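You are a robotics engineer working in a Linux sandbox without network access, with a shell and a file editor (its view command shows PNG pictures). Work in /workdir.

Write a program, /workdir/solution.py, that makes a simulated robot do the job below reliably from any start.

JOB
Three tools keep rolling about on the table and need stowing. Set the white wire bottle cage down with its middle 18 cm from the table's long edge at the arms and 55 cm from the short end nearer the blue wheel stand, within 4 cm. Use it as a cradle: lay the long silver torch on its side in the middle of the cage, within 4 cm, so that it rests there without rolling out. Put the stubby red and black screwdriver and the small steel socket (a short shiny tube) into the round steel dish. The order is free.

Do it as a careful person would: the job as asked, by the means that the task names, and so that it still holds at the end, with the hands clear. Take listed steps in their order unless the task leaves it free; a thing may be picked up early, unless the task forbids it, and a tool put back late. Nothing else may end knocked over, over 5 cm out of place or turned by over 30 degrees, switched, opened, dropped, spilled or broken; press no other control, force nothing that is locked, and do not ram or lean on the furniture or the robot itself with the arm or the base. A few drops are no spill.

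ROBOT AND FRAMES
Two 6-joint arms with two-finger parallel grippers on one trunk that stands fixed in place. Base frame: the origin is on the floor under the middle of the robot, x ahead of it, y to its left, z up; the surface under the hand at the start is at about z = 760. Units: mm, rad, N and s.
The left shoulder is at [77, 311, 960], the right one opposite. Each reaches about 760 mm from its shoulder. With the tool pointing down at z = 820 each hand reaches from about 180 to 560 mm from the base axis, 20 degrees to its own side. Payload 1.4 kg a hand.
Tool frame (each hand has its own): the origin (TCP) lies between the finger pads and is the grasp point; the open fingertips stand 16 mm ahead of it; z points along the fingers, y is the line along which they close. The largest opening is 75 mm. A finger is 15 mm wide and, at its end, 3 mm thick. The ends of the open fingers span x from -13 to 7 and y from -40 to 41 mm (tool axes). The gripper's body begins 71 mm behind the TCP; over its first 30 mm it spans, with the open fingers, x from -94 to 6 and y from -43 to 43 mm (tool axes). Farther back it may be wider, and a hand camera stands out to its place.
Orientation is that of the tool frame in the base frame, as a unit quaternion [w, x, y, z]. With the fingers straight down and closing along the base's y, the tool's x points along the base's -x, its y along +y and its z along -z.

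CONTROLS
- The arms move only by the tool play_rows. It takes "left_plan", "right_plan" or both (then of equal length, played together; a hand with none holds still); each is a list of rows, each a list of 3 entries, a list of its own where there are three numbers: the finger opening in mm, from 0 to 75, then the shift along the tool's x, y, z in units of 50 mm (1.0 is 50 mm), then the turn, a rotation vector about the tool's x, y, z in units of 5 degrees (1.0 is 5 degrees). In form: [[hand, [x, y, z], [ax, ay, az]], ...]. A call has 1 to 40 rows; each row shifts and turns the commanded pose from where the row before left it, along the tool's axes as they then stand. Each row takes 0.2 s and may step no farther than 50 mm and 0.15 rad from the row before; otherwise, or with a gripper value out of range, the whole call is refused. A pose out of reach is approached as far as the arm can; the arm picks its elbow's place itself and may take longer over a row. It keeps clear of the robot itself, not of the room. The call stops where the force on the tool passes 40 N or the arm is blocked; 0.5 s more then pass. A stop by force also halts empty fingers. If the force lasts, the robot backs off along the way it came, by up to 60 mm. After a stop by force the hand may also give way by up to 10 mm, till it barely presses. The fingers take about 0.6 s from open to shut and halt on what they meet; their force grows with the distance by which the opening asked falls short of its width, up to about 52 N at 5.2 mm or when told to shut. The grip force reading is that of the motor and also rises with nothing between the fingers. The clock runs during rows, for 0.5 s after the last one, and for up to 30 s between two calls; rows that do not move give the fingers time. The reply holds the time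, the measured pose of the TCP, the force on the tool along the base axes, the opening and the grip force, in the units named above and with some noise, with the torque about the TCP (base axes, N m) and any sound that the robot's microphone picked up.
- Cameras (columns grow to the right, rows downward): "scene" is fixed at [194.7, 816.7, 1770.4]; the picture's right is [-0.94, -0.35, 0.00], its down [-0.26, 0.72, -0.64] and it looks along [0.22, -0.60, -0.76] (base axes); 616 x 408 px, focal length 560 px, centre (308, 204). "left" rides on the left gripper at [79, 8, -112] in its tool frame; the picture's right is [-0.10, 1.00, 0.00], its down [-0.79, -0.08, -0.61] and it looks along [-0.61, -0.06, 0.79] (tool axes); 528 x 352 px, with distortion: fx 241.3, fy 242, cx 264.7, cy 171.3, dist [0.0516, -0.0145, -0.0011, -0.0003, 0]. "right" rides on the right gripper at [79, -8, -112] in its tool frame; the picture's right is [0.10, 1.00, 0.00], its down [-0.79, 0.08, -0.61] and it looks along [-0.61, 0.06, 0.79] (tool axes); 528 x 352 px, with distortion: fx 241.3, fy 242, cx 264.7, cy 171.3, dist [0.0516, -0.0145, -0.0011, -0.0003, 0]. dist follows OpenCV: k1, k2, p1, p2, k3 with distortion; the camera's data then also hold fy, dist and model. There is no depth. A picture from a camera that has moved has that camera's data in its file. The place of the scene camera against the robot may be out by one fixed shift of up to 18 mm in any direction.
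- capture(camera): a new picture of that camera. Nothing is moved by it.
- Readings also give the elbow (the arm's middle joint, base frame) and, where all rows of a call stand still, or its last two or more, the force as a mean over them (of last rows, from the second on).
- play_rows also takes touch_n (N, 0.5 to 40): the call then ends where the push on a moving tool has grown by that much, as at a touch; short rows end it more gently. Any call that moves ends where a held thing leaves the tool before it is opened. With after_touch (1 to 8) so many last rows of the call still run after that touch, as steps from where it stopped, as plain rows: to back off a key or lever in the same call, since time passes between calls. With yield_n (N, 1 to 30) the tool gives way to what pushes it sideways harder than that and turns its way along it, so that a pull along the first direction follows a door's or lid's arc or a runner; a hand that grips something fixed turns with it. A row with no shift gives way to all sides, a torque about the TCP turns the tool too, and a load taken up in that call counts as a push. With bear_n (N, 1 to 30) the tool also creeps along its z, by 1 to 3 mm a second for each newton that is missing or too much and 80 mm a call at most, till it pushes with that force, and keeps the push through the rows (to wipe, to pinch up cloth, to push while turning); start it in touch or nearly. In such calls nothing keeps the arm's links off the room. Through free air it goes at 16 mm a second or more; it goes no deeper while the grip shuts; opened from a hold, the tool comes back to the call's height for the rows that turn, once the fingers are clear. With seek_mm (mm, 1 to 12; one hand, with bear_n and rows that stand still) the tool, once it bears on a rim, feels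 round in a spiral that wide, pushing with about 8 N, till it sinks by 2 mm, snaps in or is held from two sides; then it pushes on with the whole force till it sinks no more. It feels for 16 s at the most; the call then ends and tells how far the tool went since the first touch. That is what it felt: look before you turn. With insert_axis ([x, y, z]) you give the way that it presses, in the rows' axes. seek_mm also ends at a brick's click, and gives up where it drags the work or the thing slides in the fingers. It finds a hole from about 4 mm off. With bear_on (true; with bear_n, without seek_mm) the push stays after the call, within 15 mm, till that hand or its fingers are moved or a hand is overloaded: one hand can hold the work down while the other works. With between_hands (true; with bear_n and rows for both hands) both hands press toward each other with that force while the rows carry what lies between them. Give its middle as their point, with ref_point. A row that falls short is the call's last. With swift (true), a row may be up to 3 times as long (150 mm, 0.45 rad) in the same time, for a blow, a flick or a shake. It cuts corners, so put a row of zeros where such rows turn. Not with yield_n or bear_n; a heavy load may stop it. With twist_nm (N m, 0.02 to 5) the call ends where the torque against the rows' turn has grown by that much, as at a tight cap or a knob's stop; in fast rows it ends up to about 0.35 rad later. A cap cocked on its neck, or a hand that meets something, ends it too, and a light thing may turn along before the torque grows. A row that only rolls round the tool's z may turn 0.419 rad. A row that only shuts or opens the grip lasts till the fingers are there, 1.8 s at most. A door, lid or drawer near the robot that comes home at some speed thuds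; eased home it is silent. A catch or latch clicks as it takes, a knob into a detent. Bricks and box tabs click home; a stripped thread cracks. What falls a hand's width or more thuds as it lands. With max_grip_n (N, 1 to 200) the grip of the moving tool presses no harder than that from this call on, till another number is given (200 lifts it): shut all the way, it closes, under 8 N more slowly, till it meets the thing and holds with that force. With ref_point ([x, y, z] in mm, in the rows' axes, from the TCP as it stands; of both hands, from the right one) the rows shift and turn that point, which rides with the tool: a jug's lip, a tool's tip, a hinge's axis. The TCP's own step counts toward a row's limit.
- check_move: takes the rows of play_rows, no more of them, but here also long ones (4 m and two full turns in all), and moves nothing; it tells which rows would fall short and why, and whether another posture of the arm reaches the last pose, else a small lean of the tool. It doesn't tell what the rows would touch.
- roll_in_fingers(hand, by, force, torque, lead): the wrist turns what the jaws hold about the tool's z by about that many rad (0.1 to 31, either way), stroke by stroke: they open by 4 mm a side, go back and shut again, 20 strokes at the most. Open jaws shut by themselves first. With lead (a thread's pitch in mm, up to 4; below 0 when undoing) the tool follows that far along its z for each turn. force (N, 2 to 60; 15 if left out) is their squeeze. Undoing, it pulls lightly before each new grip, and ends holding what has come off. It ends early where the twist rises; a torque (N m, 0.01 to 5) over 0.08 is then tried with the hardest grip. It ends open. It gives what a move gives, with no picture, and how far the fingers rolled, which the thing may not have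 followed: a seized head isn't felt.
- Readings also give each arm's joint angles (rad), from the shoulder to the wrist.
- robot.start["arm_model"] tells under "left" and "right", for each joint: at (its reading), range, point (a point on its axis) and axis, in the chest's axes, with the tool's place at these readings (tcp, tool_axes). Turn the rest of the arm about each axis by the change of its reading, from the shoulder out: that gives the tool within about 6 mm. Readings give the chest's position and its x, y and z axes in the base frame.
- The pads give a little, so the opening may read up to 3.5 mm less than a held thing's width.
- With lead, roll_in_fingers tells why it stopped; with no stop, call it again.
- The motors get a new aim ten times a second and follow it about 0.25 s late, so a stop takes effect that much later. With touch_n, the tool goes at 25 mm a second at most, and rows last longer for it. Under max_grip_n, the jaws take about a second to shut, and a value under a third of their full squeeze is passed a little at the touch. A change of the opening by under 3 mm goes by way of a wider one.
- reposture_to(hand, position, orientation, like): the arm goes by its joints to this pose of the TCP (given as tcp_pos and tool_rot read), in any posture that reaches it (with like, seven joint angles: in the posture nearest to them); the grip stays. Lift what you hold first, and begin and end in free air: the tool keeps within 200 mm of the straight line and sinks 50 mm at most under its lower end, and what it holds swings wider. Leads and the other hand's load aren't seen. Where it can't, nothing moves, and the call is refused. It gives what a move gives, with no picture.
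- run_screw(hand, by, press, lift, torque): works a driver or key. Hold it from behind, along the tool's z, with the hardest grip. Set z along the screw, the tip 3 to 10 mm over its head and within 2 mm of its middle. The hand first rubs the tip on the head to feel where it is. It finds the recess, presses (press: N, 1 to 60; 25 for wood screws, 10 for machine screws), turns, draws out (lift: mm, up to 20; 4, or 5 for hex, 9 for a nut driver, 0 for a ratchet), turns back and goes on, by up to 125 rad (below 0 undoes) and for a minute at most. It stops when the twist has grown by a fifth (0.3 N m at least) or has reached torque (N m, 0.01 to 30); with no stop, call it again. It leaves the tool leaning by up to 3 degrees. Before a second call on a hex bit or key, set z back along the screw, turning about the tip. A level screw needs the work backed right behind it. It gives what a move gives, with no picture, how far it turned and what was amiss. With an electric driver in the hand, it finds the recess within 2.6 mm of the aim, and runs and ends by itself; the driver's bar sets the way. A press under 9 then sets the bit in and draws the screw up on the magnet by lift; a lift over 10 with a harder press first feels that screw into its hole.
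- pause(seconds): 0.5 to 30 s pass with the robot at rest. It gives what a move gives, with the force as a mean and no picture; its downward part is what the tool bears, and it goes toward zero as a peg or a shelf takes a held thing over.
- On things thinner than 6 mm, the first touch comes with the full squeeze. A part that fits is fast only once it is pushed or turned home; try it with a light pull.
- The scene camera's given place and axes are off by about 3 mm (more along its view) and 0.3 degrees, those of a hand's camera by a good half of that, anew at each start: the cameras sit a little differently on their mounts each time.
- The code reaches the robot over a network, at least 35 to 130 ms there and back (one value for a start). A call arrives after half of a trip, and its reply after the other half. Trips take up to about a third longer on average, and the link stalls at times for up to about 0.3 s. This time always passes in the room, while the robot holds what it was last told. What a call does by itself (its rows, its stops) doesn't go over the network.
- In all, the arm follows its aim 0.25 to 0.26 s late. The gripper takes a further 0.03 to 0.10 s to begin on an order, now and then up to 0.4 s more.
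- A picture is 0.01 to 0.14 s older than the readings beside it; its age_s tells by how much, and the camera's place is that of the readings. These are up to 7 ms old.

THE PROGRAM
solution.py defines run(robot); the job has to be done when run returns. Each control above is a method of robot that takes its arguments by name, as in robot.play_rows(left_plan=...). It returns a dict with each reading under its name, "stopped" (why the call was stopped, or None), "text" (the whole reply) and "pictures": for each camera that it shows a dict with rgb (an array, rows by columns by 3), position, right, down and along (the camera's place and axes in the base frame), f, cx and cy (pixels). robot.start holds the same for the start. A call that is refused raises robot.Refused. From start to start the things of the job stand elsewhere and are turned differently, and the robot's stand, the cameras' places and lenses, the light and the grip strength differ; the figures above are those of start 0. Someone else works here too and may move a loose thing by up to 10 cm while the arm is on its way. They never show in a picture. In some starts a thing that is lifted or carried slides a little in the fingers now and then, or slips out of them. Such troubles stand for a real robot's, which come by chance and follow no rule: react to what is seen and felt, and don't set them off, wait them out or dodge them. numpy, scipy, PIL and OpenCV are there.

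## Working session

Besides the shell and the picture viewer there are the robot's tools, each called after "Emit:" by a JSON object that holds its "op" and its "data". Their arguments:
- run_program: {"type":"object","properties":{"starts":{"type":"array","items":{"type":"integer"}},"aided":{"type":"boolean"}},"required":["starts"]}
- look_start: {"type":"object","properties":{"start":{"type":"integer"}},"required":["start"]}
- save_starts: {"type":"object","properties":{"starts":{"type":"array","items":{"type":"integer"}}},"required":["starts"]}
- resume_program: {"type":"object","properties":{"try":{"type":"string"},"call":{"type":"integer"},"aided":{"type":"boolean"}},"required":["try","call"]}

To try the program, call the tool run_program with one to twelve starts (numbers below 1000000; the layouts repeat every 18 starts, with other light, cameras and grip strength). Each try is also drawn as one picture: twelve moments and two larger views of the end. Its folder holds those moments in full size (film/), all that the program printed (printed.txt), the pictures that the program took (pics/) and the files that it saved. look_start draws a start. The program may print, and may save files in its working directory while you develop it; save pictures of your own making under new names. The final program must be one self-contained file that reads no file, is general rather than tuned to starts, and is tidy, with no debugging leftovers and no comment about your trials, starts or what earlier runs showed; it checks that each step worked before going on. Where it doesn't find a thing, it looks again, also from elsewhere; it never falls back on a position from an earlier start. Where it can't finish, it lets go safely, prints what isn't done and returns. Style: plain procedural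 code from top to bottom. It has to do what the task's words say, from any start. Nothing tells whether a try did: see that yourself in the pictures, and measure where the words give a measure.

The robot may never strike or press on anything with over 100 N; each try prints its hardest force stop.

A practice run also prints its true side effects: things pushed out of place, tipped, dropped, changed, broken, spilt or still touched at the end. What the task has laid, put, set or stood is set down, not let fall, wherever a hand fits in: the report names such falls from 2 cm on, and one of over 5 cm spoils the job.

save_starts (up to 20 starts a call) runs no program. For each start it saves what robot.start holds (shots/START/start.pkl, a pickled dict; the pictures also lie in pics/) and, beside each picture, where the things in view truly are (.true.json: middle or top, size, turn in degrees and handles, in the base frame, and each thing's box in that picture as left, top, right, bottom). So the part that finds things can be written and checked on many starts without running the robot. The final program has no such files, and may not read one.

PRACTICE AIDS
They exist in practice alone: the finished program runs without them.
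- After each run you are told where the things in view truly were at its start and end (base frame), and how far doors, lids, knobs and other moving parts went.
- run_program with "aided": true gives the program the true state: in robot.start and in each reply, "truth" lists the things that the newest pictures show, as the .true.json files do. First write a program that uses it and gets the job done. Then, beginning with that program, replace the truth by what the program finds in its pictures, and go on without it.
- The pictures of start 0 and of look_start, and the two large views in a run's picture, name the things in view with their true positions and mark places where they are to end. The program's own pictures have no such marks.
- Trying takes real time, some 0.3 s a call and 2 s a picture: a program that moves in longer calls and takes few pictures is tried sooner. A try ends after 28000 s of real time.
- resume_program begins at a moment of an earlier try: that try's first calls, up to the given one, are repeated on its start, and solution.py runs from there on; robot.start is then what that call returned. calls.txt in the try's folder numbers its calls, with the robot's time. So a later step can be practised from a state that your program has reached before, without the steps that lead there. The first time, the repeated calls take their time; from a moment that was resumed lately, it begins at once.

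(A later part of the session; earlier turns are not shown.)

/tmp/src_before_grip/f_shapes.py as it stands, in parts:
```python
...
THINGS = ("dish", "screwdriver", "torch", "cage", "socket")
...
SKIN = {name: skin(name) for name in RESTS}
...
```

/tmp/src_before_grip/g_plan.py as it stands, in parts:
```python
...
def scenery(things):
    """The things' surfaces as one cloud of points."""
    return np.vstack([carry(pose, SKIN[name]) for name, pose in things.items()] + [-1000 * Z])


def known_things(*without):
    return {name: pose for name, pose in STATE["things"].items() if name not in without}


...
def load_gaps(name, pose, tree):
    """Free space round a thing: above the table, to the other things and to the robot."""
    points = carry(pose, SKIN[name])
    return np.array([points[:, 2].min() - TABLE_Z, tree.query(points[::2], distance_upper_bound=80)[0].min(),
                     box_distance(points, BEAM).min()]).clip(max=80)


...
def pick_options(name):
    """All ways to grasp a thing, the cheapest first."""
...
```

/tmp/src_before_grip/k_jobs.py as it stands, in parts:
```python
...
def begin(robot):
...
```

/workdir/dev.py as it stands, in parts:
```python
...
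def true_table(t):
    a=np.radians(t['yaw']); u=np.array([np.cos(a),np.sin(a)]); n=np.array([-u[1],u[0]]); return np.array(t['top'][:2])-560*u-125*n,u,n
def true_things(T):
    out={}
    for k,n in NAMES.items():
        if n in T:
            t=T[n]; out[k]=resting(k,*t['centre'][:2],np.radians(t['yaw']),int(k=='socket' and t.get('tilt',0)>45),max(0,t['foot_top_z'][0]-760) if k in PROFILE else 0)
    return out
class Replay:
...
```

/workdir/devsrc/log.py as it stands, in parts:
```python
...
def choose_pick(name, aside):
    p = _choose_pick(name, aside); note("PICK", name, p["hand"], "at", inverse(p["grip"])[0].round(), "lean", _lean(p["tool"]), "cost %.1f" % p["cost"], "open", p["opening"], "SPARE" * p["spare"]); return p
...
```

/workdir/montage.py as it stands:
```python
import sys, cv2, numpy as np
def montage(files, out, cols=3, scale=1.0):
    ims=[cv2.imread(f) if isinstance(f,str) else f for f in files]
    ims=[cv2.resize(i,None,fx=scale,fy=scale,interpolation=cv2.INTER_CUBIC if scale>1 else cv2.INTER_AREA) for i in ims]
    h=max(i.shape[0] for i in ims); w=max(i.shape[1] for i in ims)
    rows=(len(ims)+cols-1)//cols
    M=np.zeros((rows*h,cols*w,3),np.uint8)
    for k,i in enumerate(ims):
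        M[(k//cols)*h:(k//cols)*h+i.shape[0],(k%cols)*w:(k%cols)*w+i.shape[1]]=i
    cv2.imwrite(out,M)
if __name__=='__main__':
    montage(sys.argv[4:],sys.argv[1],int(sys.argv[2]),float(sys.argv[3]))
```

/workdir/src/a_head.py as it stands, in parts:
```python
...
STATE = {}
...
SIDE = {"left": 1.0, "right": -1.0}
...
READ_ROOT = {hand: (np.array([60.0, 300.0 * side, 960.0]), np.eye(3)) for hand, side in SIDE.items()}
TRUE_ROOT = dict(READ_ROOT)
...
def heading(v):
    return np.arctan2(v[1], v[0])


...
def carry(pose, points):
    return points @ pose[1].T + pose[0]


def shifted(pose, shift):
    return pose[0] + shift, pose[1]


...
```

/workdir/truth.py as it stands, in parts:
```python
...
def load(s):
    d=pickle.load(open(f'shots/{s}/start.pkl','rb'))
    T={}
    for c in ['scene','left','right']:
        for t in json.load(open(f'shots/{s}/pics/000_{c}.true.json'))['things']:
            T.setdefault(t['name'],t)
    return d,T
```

```bash
cd /workdir && cat notes.sh; ./notes.sh 020_start109 'PICK|MISHAP|MOVED|STOP|close_in' | cut -c1-260; echo; ./notes.sh 020_start108 'PICK|MISHAP|MOVED|STOP|close_in|grip' | cut -c1-260; cat src/g_plan.py
```

```text
#!/bin/bash
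# notes.sh RUN [grep pattern]
cut -c1-250 runs/$1/notes.txt | sed 's/| lost \[\]//; s/ tilt 0\/0//g; s/ y-\?0 / /g; s/\. / /g; s/  */ /g; s/\[ /[/g' | grep -E "${2:-.}"
22 t=59 PICK screwdriver right at [-26 -0 5.] lean (0, 0) cost 0.0 open 64.0 
38 t=82 close_in short 0.6 [0.6 0 0 ] F [-4.0, -3.8, 0.5]
62 t=104 close_in short 0.5 [0.2 0.4 0.1] F [4.1, 1.0, 2.9]
70 t=110 PICK socket right at [7 -1 0.] lean (10, 0) cost 0.1 open 48.0 
85 t=132 close_in short 0.7 [0 -0.3 -0.6] F [1.1, 1.0, -1.9]
105 t=148 close_in short 0.6 [0.2 -0.3 0.4] F [0.7, 0.7, 3.0]
113 t=154 PICK cage left at [60 -37 58.] lean (45, -23) cost 2.8 open 35.0 
122 t=177 see left 1s | cage 0.48 e[0 -1 0] MOVED 67 [799 153 760.] 
126 t=183 MISHAP no way to move the cage
127 t=183 MISHAP no way to move the cage
128 t=183 MISHAP no way to move the cage
129 t=183 MISHAP no way to move the cage
130 t=183 MISHAP no way to move the cage

22 t=61 PICK screwdriver right at [-26 -0 5.] lean (0, 0) cost 0.0 open 64.0 
37 t=82 close_in short 0.7 [-0.6 -0.2 -0.3] F [-0.5, 1.2, 1.7]
43 t=85 grip screwdriver tcp moved [-1 -1 -0.] rot [-0 1 0.] e[1 0 -4] tilt 6/0 gap 34.8
49 t=91 grip screwdriver tcp moved [-0 1 -1.] rot [2 -1 1.] e[0 -1 -2] y-1 tilt 5/1 gap 34.8
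65 t=105 close_in short 1.6 [0.8 0.5 1.3] F [-2.7, -0.9, 3.8]
73 t=111 PICK socket right at [7 -0 1.] lean (10, 0) cost 0.1 open 48.0 
87 t=131 close_in short 1.5 [-1.5 -0.2 -0.4] F [-3.8, -1.7, 0.0]
93 t=134 grip socket tcp moved [2 0 3.] rot [-0 -0 0.] e[3 -2 -2] tilt 1/0 gap 18.6
99 t=139 grip socket tcp moved [-2 -0 -0.] rot [-0 -0 -0.] e[2 -2 -1] tilt 1/1 gap 18.6
111 t=149 close_in short 1.3 [1.2 -0 0.5] F [2.3, 0.2, 3.6]
119 t=155 PICK cage left at [60 37 58.] lean (45, 23) cost 2.8 open 35.0 
138 t=188 close_in short 5.3 [-2.1 -0 -4.9] F [-4.2, 0.1, -0.2]
139 t=188 MISHAP a finger met something on the way to the cage
147 t=194 PICK cage left at [60 37 58.] lean (45, -23) cost 3.4 open 35.0 
164 t=226 close_in short 4.2 [-2.2 1 -3.5] F [2.9, -0.6, 0.8]
170 t=230 grip cage tcp moved [-2 -1 3.] rot [-5 -3 -0.] e[1 0 1] tilt 22/22 gap 4.1
176 t=236 grip cage tcp moved [0 -1 1.] rot [0 1 -1.] e[1 0 1] tilt 1/2 gap 4.1
185 t=244 close_in short 0.6 [0.4 0.4 0.2] F [-1.2, 0.1, 0.3]
193 t=250 PICK cage right at [-53 39 45.] lean (25, -15) cost 1.5 open 35.0 
207 t=281 close_in short 1.5 [0.6 0.9 1.1] F [-6.6, -4.8, 1.3]
213 t=284 grip cage tcp moved [2 -1 3.] rot [0 0 -0.] e[1 -1 0] tilt 1/2 gap 4.1
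219 t=288 grip cage tcp moved [1 1 0.] rot [1 0 0.] e[1 -1 0] y-1 tilt 0/2 gap 4.1
228 t=297 close_in short 1.6 [1.2 -0.9 0.4] F [-5.6, -3.2, 0.0]
236 t=302 PICK torch left at [75 0 2.] lean (0, 0) cost 0.3 open 74.0 
251 t=333 close_in short 0.8 [0.4 0.7 0.3] F [-1.0, 2.3, 0.5]
257 t=337 grip torch tcp moved [-0 -1 1.] rot [1 1 -1.] e[2 0 -2] y1 tilt 3/2 gap 43.0
264 t=356 grip torch tcp moved [1 -1 -0.] rot [0 -0 0.] e[2 -2 -3] y1 tilt 3/16 gap 43.0
279 t=369 close_in short 1.3 [0.4 -0.4 -1.2] F [-6.5, 2.8, 0.3]


# ---------------------------------------------------------------- clearance and planning

CLUTTER_FROM, CLUTTER_HEIGHT = 300.0, 45.0
PARKED = np.array([-0.6, 0.05, 1.65, 1.34, np.pi / 2, 0.0])
STAND_OFF = 90.0
FINGER_PLAY = (30.0, 19.0, 10.0)
LAST_LOOK = {"cage": 60.0, "torch": 50.0, "screwdriver": 42.0, "socket": 42.0}
HOVER = {"cage": 35.0, "torch": 75.0, "screwdriver": 45.0, "socket": 45.0}
BODY_SKIN = np.vstack([np.stack(np.meshgrid(*[np.linspace(a, b, int((b - a) / 25) + 2) for a, b in box.T]), -1)
                       .reshape(-1, 3) for box in (PALM, MOTOR, CAMERA_ARM)])


def other(hand):
    return "left" if hand == "right" else "right"


def joint_room(hand, q):
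    """How far the nearest joint is from its limit; a nearly straight elbow counts as one."""
    if q is None:
        return -1.0
    read = as_read(hand, q)
    return min((read - JOINT_LOW).min(), (JOINT_HIGH - read).min(), read[2] - FOREARM_BEND - 0.25)


def scenery(things):
    """The things' surfaces as one cloud of points."""
    return np.vstack([carry(pose, SKIN[name]) for name, pose in things.items()] + [-1000 * Z])


def known_things(*without):
    return {name: pose for name, pose in STATE["things"].items() if name not in without}


def in_dish(point):
    dish = STATE["things"].get("dish")
    return dish is not None and np.linalg.norm((point - dish[0])[:2]) < DISH_FLOOR_RADIUS


def gaps(hand, q, opening, points, rival):
    """Free space round the hand: above the table, to the things, to the robot and to the clutter."""
    tool = forward(hand, q)
    body = carry(tool, BODY_SKIN)
    fingers = carry(tool, np.vstack(hand_solids(opening)[:2]))
    both, arm = np.vstack([body, fingers]), arm_balls(hand, q)[5:]
    local = carry(inverse(tool), points[np.linalg.norm(points - tool[0] + 50 * tool[1][:, 2], axis=1) < 190])
    robot = min(*[box_distance(both, box).min() for box in (BEAM, MAST, *ARM_FEET)],
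                *[(box_distance(arm[:, :3], box) - arm[:, 3]).min() for box in (BEAM, MAST)],
                rival.query(np.vstack([both[::4], arm[:, :3]]))[0].min() - 90)
    corner, _, inward = STATE["table"]
    clutter = np.maximum(CLUTTER_FROM - (body[:, :2] - corner) @ inward, body[:, 2] - TABLE_Z - CLUTTER_HEIGHT)
    return np.array([min(fingers[:, 2].min() - DISH_FLOOR * in_dish(tool[0]), body[:, 2].min() - 12) - TABLE_Z,
                     hand_distance(local, opening).min() - WIRE if len(local) else 100.0, robot, clutter.min()])


def arm_tree(hand, q):
    return cKDTree(np.vstack([arm_balls(hand, q)[:, :3], carry(forward(hand, q), BODY_SKIN[::6])]))


PARKED_ARM = {hand: arm_tree(hand, PARKED) for hand in SIDE}


def load_gaps(name, pose, tree):
    """Free space round a thing: above the table, to the other things and to the robot."""
    points = carry(pose, SKIN[name])
    return np.array([points[:, 2].min() - TABLE_Z, tree.query(points[::2], distance_upper_bound=80)[0].min(),
                     box_distance(points, BEAM).min()]).clip(max=80)


def backed_off(tool, distance):
    return shifted(tool, -distance * tool[1][:, 2])


def posture_cost(hand, tool, rise):
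    """How awkward it is to work at a pose and to come and go there; infinite out of reach."""
    room = joint_room(hand, solve_joints(hand, tool))
    if room > 0.06:
        room = min([room] + [joint_room(hand, solve_joints(hand, pose)) + 0.03
                             for pose in (backed_off(tool, STAND_OFF), shifted(tool, rise * Z))])
    if room < 0.06:
        return np.inf
    return np.arccos(-tool[1][2, 2].clip(-1, 1)) ** 2 + 2 * tool[1][2, 1] ** 2 + 8 * max(0.35 - room, 0) ** 2


def crowding_cost(hand, way, opening, points):
    """How tight it is for the hand along a row of poses; infinite where it would touch."""
    least = np.full(4, np.inf)
    for tool in way:
        q = solve_joints(hand, tool)
        if q is None:
            return np.inf
        least = np.minimum(least, gaps(hand, q, opening, points, PARKED_ARM[other(hand)]))
        if (least < [1.0, 2.0, 6.0, 0.0]).any():
            return np.inf
    return np.sum([0.4, 3.0, 1.0, 0.5] * np.maximum(1 - least / [5.0, 13.0, 25.0, 20.0], 0) ** 2)


def grasps(name, pose):
    """Tool poses that pinch a thing, each with the thing's pose once held, the width and the cost of that hold."""
    for point, y, ahead, width, cost, tilt in holds(name, pose):
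        for pitch in np.radians(np.arange(-60, 61, 10)):
            z = turn(y, pitch) @ unit(y * y[2] - Z + 1e-9)
            if z[2] < -0.4 and abs(y[2]) < 0.9:
                yield (point - ahead * z, np.c_[np.cross(y, z), y, z]), compose((point, tilt), shifted(pose, -point)), width, cost


def tool_poses(name, goal, grip):
    """Tool poses that bring a held thing to its goal. A round thing may be spun about its axis."""
    if name not in PROFILE:
        return [compose(goal, inverse(grip))]
    axis, poses = goal[1][:, 0], []
    if stands_upright(goal):
        return [compose((goal[0], turn(axis, a) @ goal[1]), inverse(grip)) for a in np.radians(np.arange(0, 360, 30))]
    closing = compose(goal, inverse(grip))[1][:, 1]
    for across in (unit(np.cross(Z, axis)), unit(np.cross(axis, Z))):
        spin = np.arctan2(np.cross(closing, across) @ axis, closing @ across)
        for lean in (0.0, -0.15, 0.15, -0.3, 0.3):
            poses.append(compose((goal[0], turn(axis, spin + lean) @ goal[1]), inverse(grip)))
    return [pose for pose in poses if pose[1][2, 2] < -0.4]


def floor_clearance(tool, width):
    """The few mm by which a tool has to stay higher to keep its fingertips off the table or the dish's floor."""
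    lowest = carry(tool, np.vstack(hand_solids(width + FINGER_PLAY[-1])[:2]))[:, 2].min()
    return np.clip(TABLE_Z + DISH_FLOOR * in_dish(tool[0]) + 2.0 - lowest, 0.0, 8.0)


def best_opening(pick, tool, pose, others):
    """The cost of lifting or lowering a thing at its pose and of coming or going with open fingers,
    and the opening that suits the place best."""
    hand, width = pick["hand"], pick["width"]
    holding_cost = crowding_cost(hand, [shifted(tool, rise * Z) for rise in (12, 25, 40)], width, others)
    points = np.vstack([others, carry(pose, SKIN[pick["name"]])])
    way, best = [backed_off(tool, back) for back in (0, 12, 25, 45, STAND_OFF)], (np.inf, width + FINGER_PLAY[-1])
    for play in FINGER_PLAY:
        if best[0] > 0.1 and holding_cost < np.inf:
            best = min(best, (crowding_cost(hand, way, width + play, points), width + play))
    return max(best[0], holding_cost), best[1]


def repeat_cost(hand, tool):
    """A grasp that has been tried in vain gives way to a different one."""
    apart = [pose_gap(tool, pick["tool"]) for pick in STATE["tried"] if pick["hand"] == hand]
    return sum(max(1.5 - shift / 50 - 1.5 * angle, 0) for shift, angle in apart)


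def pick_options(name):
    """All ways to grasp a thing, the cheapest first."""
    pose, others, options = STATE["things"][name], scenery(known_things(name)), []
    for tool, held, width, lever in grasps(name, pose):
        for hand in SIDE:
            pick = {"name": name, "hand": hand, "tool": tool, "grip": compose(inverse(tool), held), "width": width}
            cost = lever + posture_cost(hand, tool, HOVER[name] / 2)
            if cost < np.inf:
                crowding, opening = best_opening(pick, tool, pose, others)
                if crowding < np.inf:
                    blind = sum(behind_beam(hand, backed_off(tool, back), pose[0]) for back in (STAND_OFF, LAST_LOOK[name]))
                    options.append({**pick, "opening": opening, "cost": cost + crowding + blind + repeat_cost(hand, tool)})
    return sorted(options, key=lambda option: option["cost"])


def effort(start, end):
    shift, angle = pose_gap(start, end)
    return min(shift, HOVER["torch"] + 25) / 200 + 0.15 * angle


def best_place(pick, goals, others, bound=np.inf):
    """The cheapest way under the bound to set a grasped thing down at one of the goals, which are
    pairs of cost and pose: (cost, tool pose, opening), or None."""
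    name, best = pick["name"], None
    options = [(cost + posture_cost(pick["hand"], tool, HOVER[name]) + effort(pick["tool"], tool), tool)
               for cost, goal in goals if cost < bound for tool in tool_poses(name, goal, pick["grip"])]
    for cost, tool in sorted(options, key=lambda option: option[0]):
        if cost >= bound:
            break
        rise = floor_clearance(tool, pick["width"])
        cost, tool = cost + rise / 4, shifted(tool, rise * Z)
        crowding, opening = best_opening(pick, tool, compose(tool, pick["grip"]), others)
        if cost + crowding < bound:
            bound, best = cost + crowding, (cost + crowding, tool, opening)
    return best


def best_move(picks, goals, others, patience=40):
    """The cheapest pick that also lets the thing be set down: (whole cost, pick), or None."""
    best, floor = None, min([cost for cost, _ in goals] + [np.inf])
    for pick in picks:
        bound = best[0] if best else np.inf
        if pick["cost"] + floor >= bound or patience == 0:
            break
        place = best_place(pick, goals, others, bound - pick["cost"])
        if place:
            best = pick["cost"] + place[0], pick
        patience -= best is not None
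    return best


# ---------------------------------------------------------------- where the things are to go

TORCH_IN_CAGE = np.array([21.0, 0.0, 25.5]), turn(Y, -0.04)
SECOND_MOVE = 2.5


def cage_goal():
    return table_point(GOAL_FROM_END, GOAL_FROM_EDGE)


def torch_goals(cage):
    return [(0.0, compose(cage, TORCH_IN_CAGE))]


def torch_move(cage, picks):
    return best_move(picks, torch_goals(cage), scenery({**known_things("torch"), "cage": cage}), 25)


def cage_goals():
    """The cage at its place, turned so that the torch can be laid in afterwards, or at least nearer to that."""
    others = cKDTree(scenery(known_things("cage")))
    picks = pick_options("torch") if "torch" in STATE["things"] else []
    goals, torch_costs = [], []
    for yaw in np.radians(np.arange(0, 360, 12)):
        spots = []
        for shift in np.vstack([np.zeros(3), circle(18.0, 6)]):
            cage = lying(*(cage_goal() + shift[:2]), yaw)
            gap = load_gaps("cage", cage, others)[1]
            if gap > 6:
                spots.append((np.linalg.norm(shift) / 20 + 3 * max(1 - gap / 30, 0) ** 2, cage))
        if spots:
            goals.append(min(spots, key=lambda spot: spot[0]))
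            torch_costs.append((torch_move(goals[-1][1], picks) or [20.0])[0])
    return [(cost + min(torch_cost + (SECOND_MOVE + pose_gap(cage, turned)[1]) * (turned is not cage)
                        for torch_cost, (_, turned) in zip(torch_costs, goals)), cage) for cost, cage in goals]


def dish_goals(name, upright):
    """Places on the dish's floor, clear of its wall and of what lies in it."""
    middle, others = STATE["things"]["dish"][0], cKDTree(scenery(known_things(name)))
    if name == "screwdriver":
        poses = [resting(name, *(middle + turn(Z, yaw) @ [5, side, 0])[:2], yaw, 0, DISH_FLOOR)
                 for yaw in np.radians(np.arange(0, 360, 20)) for side in (-13, 13)]
    elif upright:
        poses = [resting(name, *(middle + shift)[:2], 0, 0, DISH_FLOOR) for shift in circle(29.0, 10)]
    else:
        poses = [resting(name, *(middle + shift)[:2], yaw, 1, DISH_FLOOR)
                 for shift in circle(29.0, 6) for yaw in np.radians(np.arange(0, 360, 45))]
    spaces = [load_gaps(name, pose, others)[1] for pose in poses]
    return [(2 * max(1 - gap / 16, 0) ** 2, pose) for gap, pose in zip(spaces, poses) if gap > 3]


def spare_goals(name, pose):
    """Free places on the table, clear of the cage's goal, for a thing that can't go to its own at once."""
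    taken = np.r_[cage_goal(), TABLE_Z] + np.vstack([circle(radius, 40) for radius in (30, 70, 100)])
    others = cKDTree(np.vstack([scenery(known_things(name))] + [taken] * (name != "cage")))
    rest = int(name == "socket" and not stands_upright(pose))
    goals = []
    for from_end in range(250, 1100, 50):
        for from_edge in (110, 150, 190):
            spot = table_point(from_end, from_edge)
            far = np.linalg.norm(spot - pose[0][:2])
            stretch = min(abs(np.linalg.norm(spot - root[0][:2]) - 400) for root in READ_ROOT.values())
            goals += [(far / 200 + stretch / 100, resting(name, *spot, yaw, rest))
                      for yaw in np.radians(np.arange(0, 360, 20)) if far < 350]
    return [(cost, goal) for cost, goal in goals if load_gaps(name, goal, others)[1] > 28]


def goals_of(name, pose):
    if name == "cage":
        return cage_goals()
    if name == "torch":
        return torch_goals(STATE["things"]["cage"])
    return dish_goals(name, stands_upright(pose))
```

View /workdir/runs/020_start109/film.png

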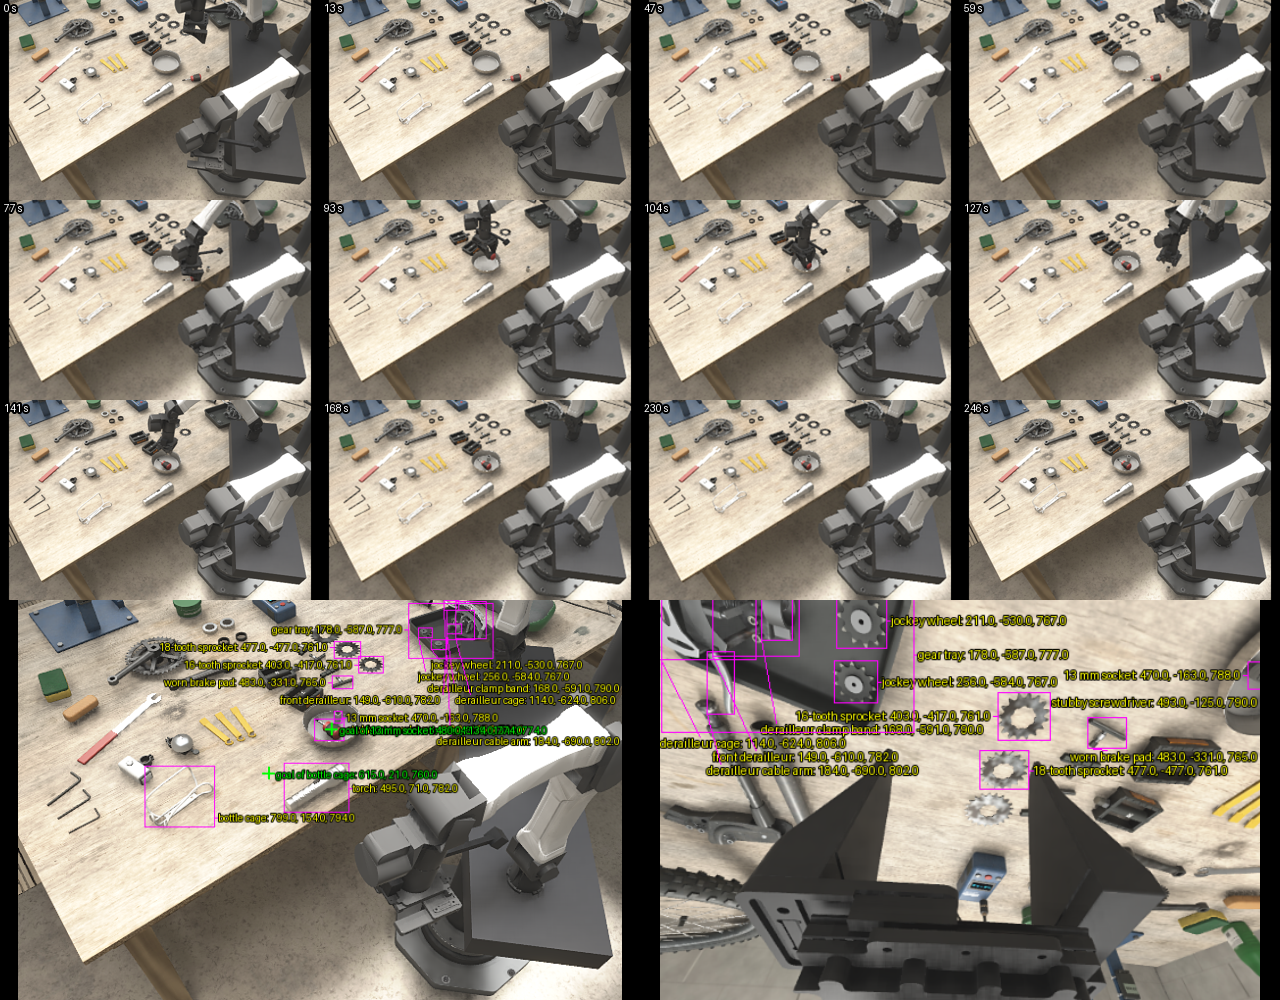

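```bash
cd /workdir && cat t_plan.py truth.py; sed -n 20,60p dev.py; cat src/c_table.py | head -30
```

```text
from dev import *
def lean(t): return round(np.degrees(np.arccos(-t[1][2,2]))),round(np.degrees(np.arcsin(t[1][2,1])))
def play(things):
    STATE['things']={k:v for k,v in things.items() if k not in('socket','screwdriver')}; things=STATE['things']; msg=''
    order=['cage','torch']; n=0
    while order and n<7:
        name=order[0]; n+=1; t0=time.time()
        goals=goals_of(name); others=scenery(known_things(name)); picks=pick_options(name); mv=best_move(picks,goals,others)
        if not mv:
            msg+=f' | {name} FAIL picks {len(picks)} goals {len(goals)}'
            if name=='torch' and picks and n<4: order.insert(0,'cage')
            else: order.pop(0)
            continue
        cost,pk=mv; hand,tool,op,grip=pk['hand'],pk['tool'],pk['opening'],pk['grip']; pl=best_place(pk,goals,others)
        g0=gaps(hand,solve_joints(hand,tool),op,scenery(things),PARKED_ARM[other(hand)])
        things[name]=compose(pl[1],grip); order.pop(0)
        if name=='cage':
            tc=(torch_move(things['cage'],pick_options('torch')) or [20])[0]
            msg+=f' [{tc:.1f}/{min(c for c,_ in goals):.1f} yaw {np.degrees(heading(things["cage"][1][:,0])):.0f}]'
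            if tc>min(c for c,_ in goals)+SECOND_MOVE: order.insert(0,'cage')
        g1=gaps(hand,solve_joints(hand,pl[1]),pl[2],others,PARKED_ARM[other(hand)])
        msg+=f' | {name[:4]} {hand[0]} {cost:.1f} {lean(tool)}{' x%d'%inverse(grip)[0][0] if name in('torch','cage') else ''} o{op:.0f} g{g0[1]:.0f},{g0[2]:.0f} > {lean(pl[1])} g{g1[1]:.0f} {time.time()-t0:.0f}s'
    return msg
if __name__=='__main__':
  for s in range(int(sys.argv[1]),int(sys.argv[2])):
    T={}
    for k in range(s,78,18): T={**load(k)[1],**T}
    STATE.update(offset={h:np.zeros(6) for h in SIDE},table=true_table(T['table front strip']))
    print(s,play(true_things(T)),flush=True)
import json, pickle, numpy as np
def load(s):
    d=pickle.load(open(f'shots/{s}/start.pkl','rb'))
    T={}
    for c in ['scene','left','right']:
        for t in json.load(open(f'shots/{s}/pics/000_{c}.true.json'))['things']:
            T.setdefault(t['name'],t)
    return d,T
    """views of a logged run as calibrated at the time, with truth and load"""
    L=pickle.load(open(f'/workdir/runs/{run}/log.pkl','rb')); begin(Replay(L[0][1])); out=[]
    for i,e in enumerate(L):
        if e[0]!='capture': continue
        STATE['reading']=e[3]; STATE['load']=e[4]; v=make_view(e[1],e[2]['pictures'][e[1]])
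        if e[1] in SIDE: calibrate_with(v)
        w={k:v[k] for k in KEEP}; w.update(truth={t['name']:t for t in e[2].get('truth') or []},load=e[4],things=e[5],tag=f'{run}:{i}',table=STATE['table'],live=v,tool=tool_pose(e[1]) if e[1] in SIDE else None)
        out.append(w)
        if each: each(w,v)
    for w in out:
        v=w.pop('live'); w['final']=v['pose'] if w['camera'] in SIDE else STATE['views'][0]['pose']
    return out
def start_views(s):
    d,T=load(s); begin(Replay(d)); out=[]
    for v in STATE['views']:
        w={k:v[k] for k in KEEP}; w.update(truth=T,load=None,things={},tag=f's{s}:{v["camera"]}',table=STATE['table'],final=v['pose'],tool=None); out.append(w)
    return out

# ---------------------------------------------------------------- the table

def bright_edges(view):
    """Points on the table's plane where something darker borders on the light top, and their normals."""
    grid = level_grid((-500, -1500), (540, 750), 4.0)
    pixels = project(view, grid)
    seen = (cv2.erode(sample(view["free"], pixels), disc(2)) > 0.99) & is_steep(view, grid)
    light = blur(sample(np.log(view["grey"] + 10), pixels), 1.0)
    gx, gy = cv2.Sobel(light, -1, 1, 0), cv2.Sobel(light, -1, 0, 1)
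    edge = cv2.Canny((gx * 1000).astype(np.int16), (gy * 1000).astype(np.int16), 120, 240, L2gradient=True)
    top = np.log(np.percentile(view["grey"], 85) + 10)
    keep = (edge > 0) & seen & (cv2.dilate(light, disc(3)) > top - 0.3)
    normals = np.c_[gx[keep], gy[keep]]
    return grid[keep][:, :2], normals / np.linalg.norm(normals, axis=1, keepdims=True)


def best_line(points, normals, normal, low, high):
    """Offset and members of the best filled line with this normal."""
    offset = points @ normal
    facing = normals @ normal > 0.97
    count, bins = np.histogram(offset[facing], np.arange(low, high, 2.0))
    best = bins[np.convolve(count, [1, 2, 2, 1], "same").argmax()]
    return facing & (np.abs(offset - best) < 4.5)


def find_corners(view):
    """Corners of the long edge at the arms, each as the rows (point, along the edge, into the table)
    together with the length of that edge in view."""
    points, normals = bright_edges(view)
```

```bash
cd /workdir && export OMP_NUM_THREADS=1 && cat > t_moved.py <<'EOF'
"""t_moved.py name a b n: planner after random shifts of a thing"""
from dev import *
name=sys.argv[1]; rng=np.random.default_rng(int(sys.argv[2]))
for s in range(int(sys.argv[2]),int(sys.argv[3])):
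    T={}
    for k in range(s,78,18): T={**load(k)[1],**T}
    STATE.update(offset={h:np.zeros(6) for h in SIDE},table=true_table(T['table front strip']),tried=[],mount=STATE.get('mount') or None)
    if not STATE['mount']:
        tb=STATE['table']; begin(Replay(load(0)[0])); TRUE_ROOT.update(READ_ROOT); STATE.update(offset={h:np.zeros(6) for h in SIDE},table=tb)
    things=true_things(T); c,u,n=STATE['table']; out=[]
    for a in np.radians(np.arange(0,360,360/int(sys.argv[4])))+rng.uniform(0,1):
        pose=shifted(things[name],rng.uniform(60,100)*np.array([np.cos(a),np.sin(a),0])); STATE['things']={**things,name:pose}
        P=carry(pose,SKIN[name]); d=(P[:,:2]-c)@n
        if d.min()<5 or d.max()>290 or load_gaps(name,pose,cKDTree(scenery(known_things(name))))[1:].min()<5: continue
        picks=pick_options(name); far=min(np.linalg.norm(pose[0]+(name=='cage')*34*Z-[77,y,960]) for y in (311,-311))
        out.append('%s%.0f:%s'%(pose[0][:2].round().astype(int) if not picks else '',far,'%.1f'%picks[0]['cost'] if picks else 'NONE'))
    print(s,things[name][0][:2].round(),round(np.degrees(heading(things[name][1][:,0]))),*out,flush=True)
EOF
(python t_moved.py cage 0 9 12 > /tmp/a.txt & python t_moved.py cage 9 18 12 > /tmp/b.txt; wait); cat /tmp/a.txt /tmp/b.txt
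```

```text
0 [722. 216.] 103 [779 258]723:NONE 691:2.8 615:1.3 657:1.8 703:2.4 739:3.4 729:3.5 [816 227]762:NONE
1 [761. 208.] -124 [850 211]797:NONE [818 243]762:NONE 747:3.1 702:2.1 668:1.8 642:1.6 653:1.8 665:2.0 688:2.6 [764 122]731:NONE [806 136]768:NONE [827 173]781:NONE
2 [466. 554.] -118 502:0.9 460:0.5 432:0.5 427:0.5 415:0.5 449:0.5
3 [696.  94.] 40 740:2.5 704:1.9 668:1.7 634:1.5 609:0.7 586:0.5 627:0.8 653:1.5 690:1.9 743:2.9
4 [612. 167.] -59 556:0.5 619:0.7 635:1.5 658:1.7 636:1.5
5 [615. 172.] -126 622:1.3 599:1.1 556:0.7 532:0.6 539:0.5 577:0.7 614:1.3 641:1.6 661:1.9 670:1.9
6 [415. 433.] 84 439:0.5 398:0.5 361:0.5 325:0.6 328:0.5 334:0.5 370:0.5
7 [703. 262.] 103 681:2.8 569:0.7 609:1.3 656:1.9 691:2.6 708:3.0 [795 255]739:NONE [791 304]733:NONE
8 [706. 206.] 57 732:2.9 705:2.1 675:1.7 637:1.5 591:0.7 606:0.7 614:0.7 656:1.7
9 [656. 126.] -149 660:1.3 625:1.1 561:0.9 601:1.1 641:1.3 679:1.6 702:1.9 690:1.6 677:1.4
10 [644.  88.] 84 672:2.7 611:1.3 651:1.5 690:2.1 722:2.9 723:4.3 707:4.0
11 [612. 214.] -81 622:1.3 518:0.5 562:0.5 593:0.7 618:0.7 662:1.7 628:1.5
12 [417. 572.] -88 539:0.7 532:0.7 488:0.5 461:0.5 418:0.5 400:0.5 398:0.5 400:0.5 434:0.5 471:0.5 499:0.5
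13 [596.  27.] -138 645:1.6 602:1.1 572:0.8 556:0.7 573:0.7 578:0.9 578:0.9 620:0.9 662:1.1 694:1.3 678:1.6
14 [643. 223.] -166 674:1.3 599:0.9 637:1.1 673:1.3 678:1.3
15 [440. 480.] 121 468:0.5 436:0.5 399:0.5 365:0.5 362:0.5 369:0.5 406:0.5
16 [755. 111.] -44 769:3.3 723:2.1 691:1.9 648:1.7 636:1.5 670:1.7
17 [252. 577.] -42 417:0.5 432:0.5 430:0.5 308:0.8 351:0.5 386:0.5
```

```bash
cd /workdir && export OMP_NUM_THREADS=1 && (timeout 560 python t_moved.py torch 0 18 6 > /tmp/a.txt & (timeout 280 python t_moved.py screwdriver 0 18 8;  timeout 280 python t_moved.py socket 0 18 8) > /tmp/b.txt; wait); cat /tmp/a.txt /tmp/b.txt
```

```text
0 [400.  18.] -145 445:0.5 529:1.1
1 [495.  71.] -135 544:0.1 500:0.0 571:0.1
2 [286. 286.] 79 316:0.0 325:0.0
3 [424.  33.] 62 540:0.3
4 [472.  68.] 39 482:0.0 534:0.3 573:1.2
5 [421.  84.] 55 484:0.0 517:0.1
6 [213. 343.] 95 277:0.0 264:0.0
7 [435. 115.] 57 498:0.0 505:0.0
8 [489. 154.] 46 539:0.7 499:0.1 534:0.3
9 [424.  27.] 60 508:0.1 540:0.3
10 [453.  -1.] -133 551:0.1 560:0.7
11 [424.  71.] -135 467:0.0 533:0.1
12 [281. 290.] -100 338:0.0 287:0.0 344:1.0
13 [449.  64.] -125 536:0.0 565:0.3
14 [460.  35.] -135 519:0.0 462:1.0 566:0.1
15 [283. 306.] -85 329:0.0 288:0.0 289:0.5 318:0.0
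16 [483. 110.] -140 526:0.0 575:0.1
17 [250. 350.] -90 309:0.0 231:0.9
0 [ 278. -117.] -70 287:0.0 384:0.0
1 [344. -52.] 17 386:0.0 479:0.6
2 [265. 125.] -105 [338 148]360:NONE 381:0.0
3 [317. -71.] -42 353:0.0
4 [ 306. -206.] -50 375:0.0 259:0.1 278:0.0 325:0.0 [ 378 -228]364:NONE
5 [266. -55.] 103 329:0.1 408:1.0
6 [226. 149.] -97 315:0.2 277:1.5 340:0.0 337:1.9
7 [246. -92.] -120 393:0.1 [ 184 -133]279:NONE 289:0.0 [ 293 -163]321:NONE
8 [238. -86.] 52 410:1.9 310:0.4 [ 323 -117]365:NONE
9 [ 274. -118.] 15 401:0.0 271:0.0
10 [ 354. -111.] -82 311:0.0 367:0.3
11 [263. -69.] -48 310:0.0
12 [287. 126.] 92 [344 188]348:NONE 388:0.0 421:0.0
13 [335. -82.] -128 323:0.7
14 [ 261. -176.] 42 349:0.0 [ 209 -240]239:NONE 272:0.0 321:0.0 347:0.2
15 [287.  74.] 100 [318 153]343:NONE 431:0.0 420:0.6
16 [292. -98.] -41 436:0.0 311:0.0 340:0.0
17 [248.  35.] -121 [260 122]322:NONE 377:0.0 [294 -25]405:NONE 422:0.0
0 [ 354. -214.] 31 376:0.2 337:0.0 285:0.0 276:0.0 324:0.0 380:0.0 [ 435 -226]412:NONE
1 [ 267. -128.] -23 256:0.0 297:0.0 349:0.0 382:0.0
2 [271. -96.] 122 403:0.0 396:0.0 319:0.0 378:0.0
3 [ 271. -337.] -178 309:0.0 264:0.0 223:0.2 225:0.2 257:0.0 303:0.0 329:0.0 324:0.0
4 [ 383. -278.] 147 439:1.4 [ 412 -185]403:NONE 343:0.2 299:0.4 305:0.0 340:0.0
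5 [ 192. -102.] -104 263:0.1 304:0.0
6 [299. -91.] 130 417:0.0 429:0.0 407:0.0 350:0.0 318:0.0 305:0.0 344:0.0 387:0.0
7 [ 234. -216.] -85 316:0.0 312:0.8 268:0.2 237:0.0 277:0.0 322:0.0
8 [ 208. -174.] 42 339:0.1 257:0.0 304:0.0
9 [ 310. -257.] 96 [ 381 -218]369:NONE 296:0.0 250:0.0 243:0.0 280:0.0 323:0.0 370:0.8
10 [ 374. -276.] -149 [ 433 -197]418:NONE 356:0.2 303:0.0 273:0.0 305:0.0 360:0.0 420:0.0
11 [319. -59.] -156 427:0.0 335:0.3 352:1.4 [ 376 -112]404:NONE
12 [ 379. -126.] 172 472:0.0 474:0.0 430:0.0 388:0.0 355:0.0 327:0.0 372:0.0 434:0.0
13 [ 243. -151.] 20 347:0.1 238:0.3 268:0.0 309:0.0
14 [ 243. -328.] 107 283:0.0 250:0.0 218:0.4 233:0.2 278:0.0 304:0.0 302:0.0
15 [442.  11.] 149 [403 101]430:NONE 443:1.0 450:0.0 454:0.0 502:0.0 552:0.2
16 [ 337. -282.] -91 [ 426 -244]401:NONE 349:2.1 312:0.0 271:0.0 255:0.0 303:0.0 346:0.0 369:0.0
17 [324. -34.] 22 467:0.0 410:0.0 387:0.0 335:0.0 371:0.0 409:0.0 459:0.0
```

```bash
cd /workdir && for r in runs/01[0-9]_* runs/02*; do r=$(basename $r); [ -f runs/$r/notes.txt ] && ./notes.sh $r 'MOVED [4-9][0-9] |MOVED 10[0-9] ' | sed "s/^/$r /" | cut -c1-230; done 2>/dev/null | head -50; ls runs | wc -l
```

```text
013_start15 82 t=128 see scene 4s | dish 0.64 e[-2 1 0] | scre 0.53 e[-2 2 0] y-2 | torc 0.55 e[-1 1 -2] y1 tilt 3/0 | cage 0.48 e[0 0 0] | sock 0.61 e[-1 0 0] MOVED 97 [349 41 774.] 
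014_start10 79 t=102 see right 1s | cage 0.44 e[3 2 0] y1 | sock 0.61 e[1 0 0] MOVED 86 [460 -292 774.] 
014_start13 69 t=96 see right 1s | scre 0.63 e[1 3 -2] y-1 tilt 6/0 | sock 0.58 e[0 -1 0] MOVED 88 [326 -124 774.] 
014_start16 113 t=141 see scene 3s | dish 0.66 | scre 0.62 e[0 1 -2] y-1 tilt 6/0 | torc 0.42 e[1 1 -2] tilt 3/0 | cage 0.49 e[3 -1 0] MOVED 79 [822 158 760.] 
014_start4 27 t=56 see right 0s | dish 0.69 e[-1 0 0] | scre 0.76 e[3 3 0] y6 tilt 6/100 MOVED 90 [314 -116 774.] 
014_start9 27 t=53 see right 1s | dish 0.59 e[0 1 0] | scre 0.77 e[0 0 -2] y-1 tilt 6/0 MOVED 82 [251 -198 774.] | sock 0.59 e[1 1 0] 
015_start12 53 t=89 see left+scene 2s | dish 0.59 e[-1 1 0] | torc 0.51 e[-1 1 -2] y1 tilt 3/0 | cage 0.38 e[2 -1 0] | sock 0.59 e[0 2 0] MOVED 54 [410 -81 774.] 
016_start5 67 t=136 see right 1s | scre 0.75 e[2 -2 -2] y-1 tilt 6/0 MOVED 81 [256 -136 774.] | torc 0.46 e[0 0 -2] tilt 3/0 | sock 0.60 e[1 1 0] 
017_start17 24 t=56 see left 1s | scre 0.73 e[1 1 -2] tilt 6/0 | sock 0.63 e[0 0 0] MOVED 61 [382 -11 774.] 
017_start51 30 t=57 see left 1s | sock 0.55 e[2 2 0] MOVED 97 [420 -81 774.] 
018_start5 67 t=171 see right 1s | scre 0.74 e[1 -1 -2] y-1 tilt 6/0 MOVED 67 [254 -121 774.] | torc 0.52 e[-1 -1 -2] tilt 3/0 | sock 0.59 e[1 1 0] 
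018_start7 73 t=118 see right 1s | dish 0.62 e[-1 0 0] | scre 0.63 e[2 4 -2] y-1 tilt 6/0 | cage 0.34 e[1 1 0] | sock 0.62 e[-1 1 0] MOVED 83 [316 -227 774.] 
019_start101 34 t=73 see right 2s | dish 0.69 e[0 1 0] | scre 0.72 e[0 1 -2] y-1 tilt 6/0 MOVED 54 [252 -121 774.] | torc 0.56 e[1 1 -2] tilt 3/0 | sock 0.55 e[1 1 0] 
020_start104 125 t=172 see left 1s | cage 0.57 e[-1 0 0] MOVED 75 [612 152 760.] 
020_start107 13 t=34 see left 4s | torc 0.61 e[0 0 -2] y1 tilt 3/0 MOVED 41 [250 350 780.] 
020_start107 20 t=56 see right 4s | scre 0.74 e[1 3 -2] tilt 6/0 MOVED 45 [249 38 774.] | sock 0.62 e[0 1 0] MOVED 41 [324 -33 774.] 
020_start109 122 t=177 see left 1s | cage 0.48 e[0 -1 0] MOVED 67 [799 153 760.] 
56
```

```bash
cd /workdir && export OMP_NUM_THREADS=1 && cat > t_mv2.py <<'EOF'
from dev import *
import re,os
for f in sorted(glob.glob('runs/*/notes.txt')):
    run=f.split('/')[1]; s=int(run.split('start')[1])%18
    if run<'013': continue
    T={}
    for k in range(s,78,18): T={**load(k)[1],**T}
    STATE['things']={}; things=true_things(T); STATE['table']=c,u,n=true_table(T['table front strip'])
    for l in open(f):
        for m in re.finditer(r'\| (\w+) [^|]*MOVED (\d+) \[ *(-?\d+)\. +(-?\d+)\.',l):
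            name=[k for k in THINGS if k[:4]==m[1]][0]; p=np.array([float(m[3]),float(m[4])])
            d=np.linalg.norm(p-things[name][0][:2])
            if 50<int(m[2])<105 and d>40:
                pose=shifted(things[name],np.r_[p-things[name][0][:2],0]); P=carry(pose,SKIN[name])[:,:2]
                print(run,name,things[name][0][:2].round(),p,'d %.0f'%d,'depth %.0f..%.0f'%(((P-c)@n).min(),((P-c)@n).max()),{k[:4]:round(cKDTree(carry(v,SKIN[k])[:,:2]).query(P)[0].min()) for k,v in things.items() if k!=name},'x min %.0f'%P[:,0].min())
EOF
python t_mv2.py
```

```text
013_start15 socket [442.  11.] [349.  41.] d 98 depth 100..118 {'cage': 370, 'torc': 180, 'scre': 31, 'dish': 17} x min 340
014_start10 socket [ 374. -276.] [ 460. -292.] d 87 depth 233..250 {'cage': 342, 'torc': 212, 'scre': 157, 'dish': 17} x min 451
014_start13 socket [ 243. -151.] [ 326. -124.] d 87 depth 69..87 {'cage': 224, 'torc': 133, 'scre': 7, 'dish': 16} x min 317
014_start16 cage [755. 111.] [822. 158.] d 82 depth 157..301 {'torc': 198, 'scre': 518, 'sock': 605, 'dish': 393} x min 752
014_start4 screwdriver [ 306. -206.] [ 314. -116.] d 90 depth 18..111 {'cage': 349, 'torc': 140, 'sock': 122, 'dish': 24} x min 277
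014_start9 screwdriver [ 274. -118.] [ 251. -198.] d 83 depth 44..103 {'cage': 400, 'torc': 164, 'sock': 61, 'dish': 37} x min 205
015_start12 socket [ 379. -126.] [410. -81.] d 55 depth 161..179 {'cage': 573, 'torc': 302, 'scre': 190, 'dish': 123} x min 401
016_start5 screwdriver [266. -55.] [ 256. -136.] d 82 depth 46..129 {'cage': 372, 'torc': 162, 'sock': 43, 'dish': 58} x min 243
017_start17 socket [324. -34.] [382. -11.] d 62 depth 183..201 {'cage': 513, 'torc': 291, 'scre': 113, 'dish': 106} x min 373
017_start51 socket [442.  11.] [420. -81.] d 95 depth 171..189 {'cage': 481, 'torc': 317, 'scre': 154, 'dish': 117} x min 411
018_start5 screwdriver [266. -55.] [ 254. -121.] d 67 depth 34..117 {'cage': 364, 'torc': 153, 'sock': 43, 'dish': 58} x min 241
018_start7 socket [ 234. -216.] [ 316. -227.] d 83 depth 185..203 {'cage': 548, 'torc': 270, 'scre': 121, 'dish': 55} x min 307
019_start101 screwdriver [263. -69.] [ 252. -121.] d 53 depth 27..120 {'cage': 407, 'torc': 156, 'sock': 68, 'dish': 52} x min 214
020_start104 cage [643. 223.] [612. 152.] d 77 depth 16..149 {'torc': 29, 'scre': 353, 'sock': 517, 'dish': 206} x min 534
020_start109 cage [761. 208.] [799. 153.] d 67 depth 168..269 {'torc': 164, 'scre': 372, 'sock': 512, 'dish': 278} x min 727
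```

```bash
cd /workdir && export OMP_NUM_THREADS=1 && cat > t_moved.py <<'EOF'
"""t_moved.py name a b n: planner after shifts of a thing as far as it goes (15 mm from others, 15 mm from the edge)"""
from dev import *
name=sys.argv[1]; rng=np.random.default_rng(int(sys.argv[2])); begin(Replay(load(0)[0])); TRUE_ROOT.update(READ_ROOT); tot=bad=0
for s in range(int(sys.argv[2]),int(sys.argv[3])):
    T={}
    for k in range(s,78,18): T={**load(k)[1],**T}
    STATE.update(offset={h:np.zeros(6) for h in SIDE},table=true_table(T['table front strip']),things={})
    things=true_things(T); c,u,n=STATE['table']; out=[]
    tree=cKDTree(np.vstack([carry(v,SKIN[k])[:,:2] for k,v in things.items() if k!=name]))
    for a in np.radians(np.arange(0,360,360/int(sys.argv[4])))+rng.uniform(0,1):
        last=None
        for r in np.arange(0,rng.uniform(70,100),2):
            pose=shifted(things[name],r*np.array([np.cos(a),np.sin(a),0])); P=carry(pose,SKIN[name])[:,:2]; d=(P-c)@n
            if r>0 and (d.min()<15 or d.max()>300 or tree.query(P)[0].min()<15): break
            last=pose,r
        if last[1]<45: continue
        pose=last[0]; STATE['things']={**things,name:pose}; far=min(np.linalg.norm(pose[0]+(name=='cage')*34*Z-[77,y,960]) for y in (311,-311)); tot+=1
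        if name in('socket','screwdriver') and 15+9<last[1]<68 or pose[0][0]<250 or far>(690 if name=='cage' else 540) or last[1]<68:
            try:
                p=choose_pick('screwdriver' if name=='dish' else name,name in('cage','torch')); 
                if p['cost']>1.5 or p.get('pull') is not None: out.append('%.1f%s'%(p['cost'],'P'*('pull' in p)))
            except Mishap: out.append('%s%.0f:NONE'%(pose[0][:2].round().astype(int),far)); bad+=1
    print(s,things[name][0][:2].round(),round(np.degrees(heading(things[name][1][:,0]))),*out,flush=True)
print(name,bad,'of',tot)
EOF
(timeout 560 python t_moved.py socket 0 18 16 > /tmp/a.txt & timeout 560 python t_moved.py screwdriver 0 18 16 > /tmp/b.txt; wait); cat /tmp/a.txt /tmp/b.txt
```

```text
0 [ 354. -214.] 31
1 [ 267. -128.] -23
2 [271. -96.] 122
3 [ 271. -337.] -178
4 [ 383. -278.] 147
5 [ 192. -102.] -104
6 [299. -91.] 130
7 [ 234. -216.] -85 [ 162 -153]258:NONE [ 162 -192]237:NONE [ 162 -221]224:NONE [ 164 -251]214:NONE [ 177 -281]214:NONE
8 [ 208. -174.] 42 [ 167 -136]271:NONE [ 152 -153]255:NONE [ 134 -176]237:NONE [ 133 -208]220:NONE [ 142 -244]208:NONE
9 [ 310. -257.] 96
10 [ 374. -276.] -149
11 [319. -59.] -156
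12 [ 379. -126.] 172
13 [ 243. -151.] 20
14 [ 243. -328.] 107 [ 170 -268]213:NONE [ 159 -302]203:NONE [ 155 -336]203:NONE [ 158 -373]212:NONE
15 [442.  11.] 149
16 [ 337. -282.] -91
17 [324. -34.] 22
socket 14 of 217
0 [ 278. -117.] -70
1 [344. -52.] 17
2 [265. 125.] -105
3 [317. -71.] -42
4 [ 306. -206.] -50 1.9 2.6 2.1
5 [266. -55.] 103
6 [226. 149.] -97
7 [246. -92.] -120 [306 -88]370:NONE 2.9 [ 288 -129]335:NONE [ 293 -108]350:NONE
8 [238. -86.] 52
9 [ 274. -118.] 15
10 [ 354. -111.] -82
11 [263. -69.] -48
12 [287. 126.] 92 [332 155]352:NONE [336 116]374:NONE [332 134]362:NONE
13 [335. -82.] -128
14 [ 261. -176.] 42 [ 207 -181]262:NONE [ 176 -221]230:NONE
15 [287.  74.] 100 [304 119]351:NONE
16 [292. -98.] -41
17 [248.  35.] -121 2.1
screwdriver 9 of 74
```

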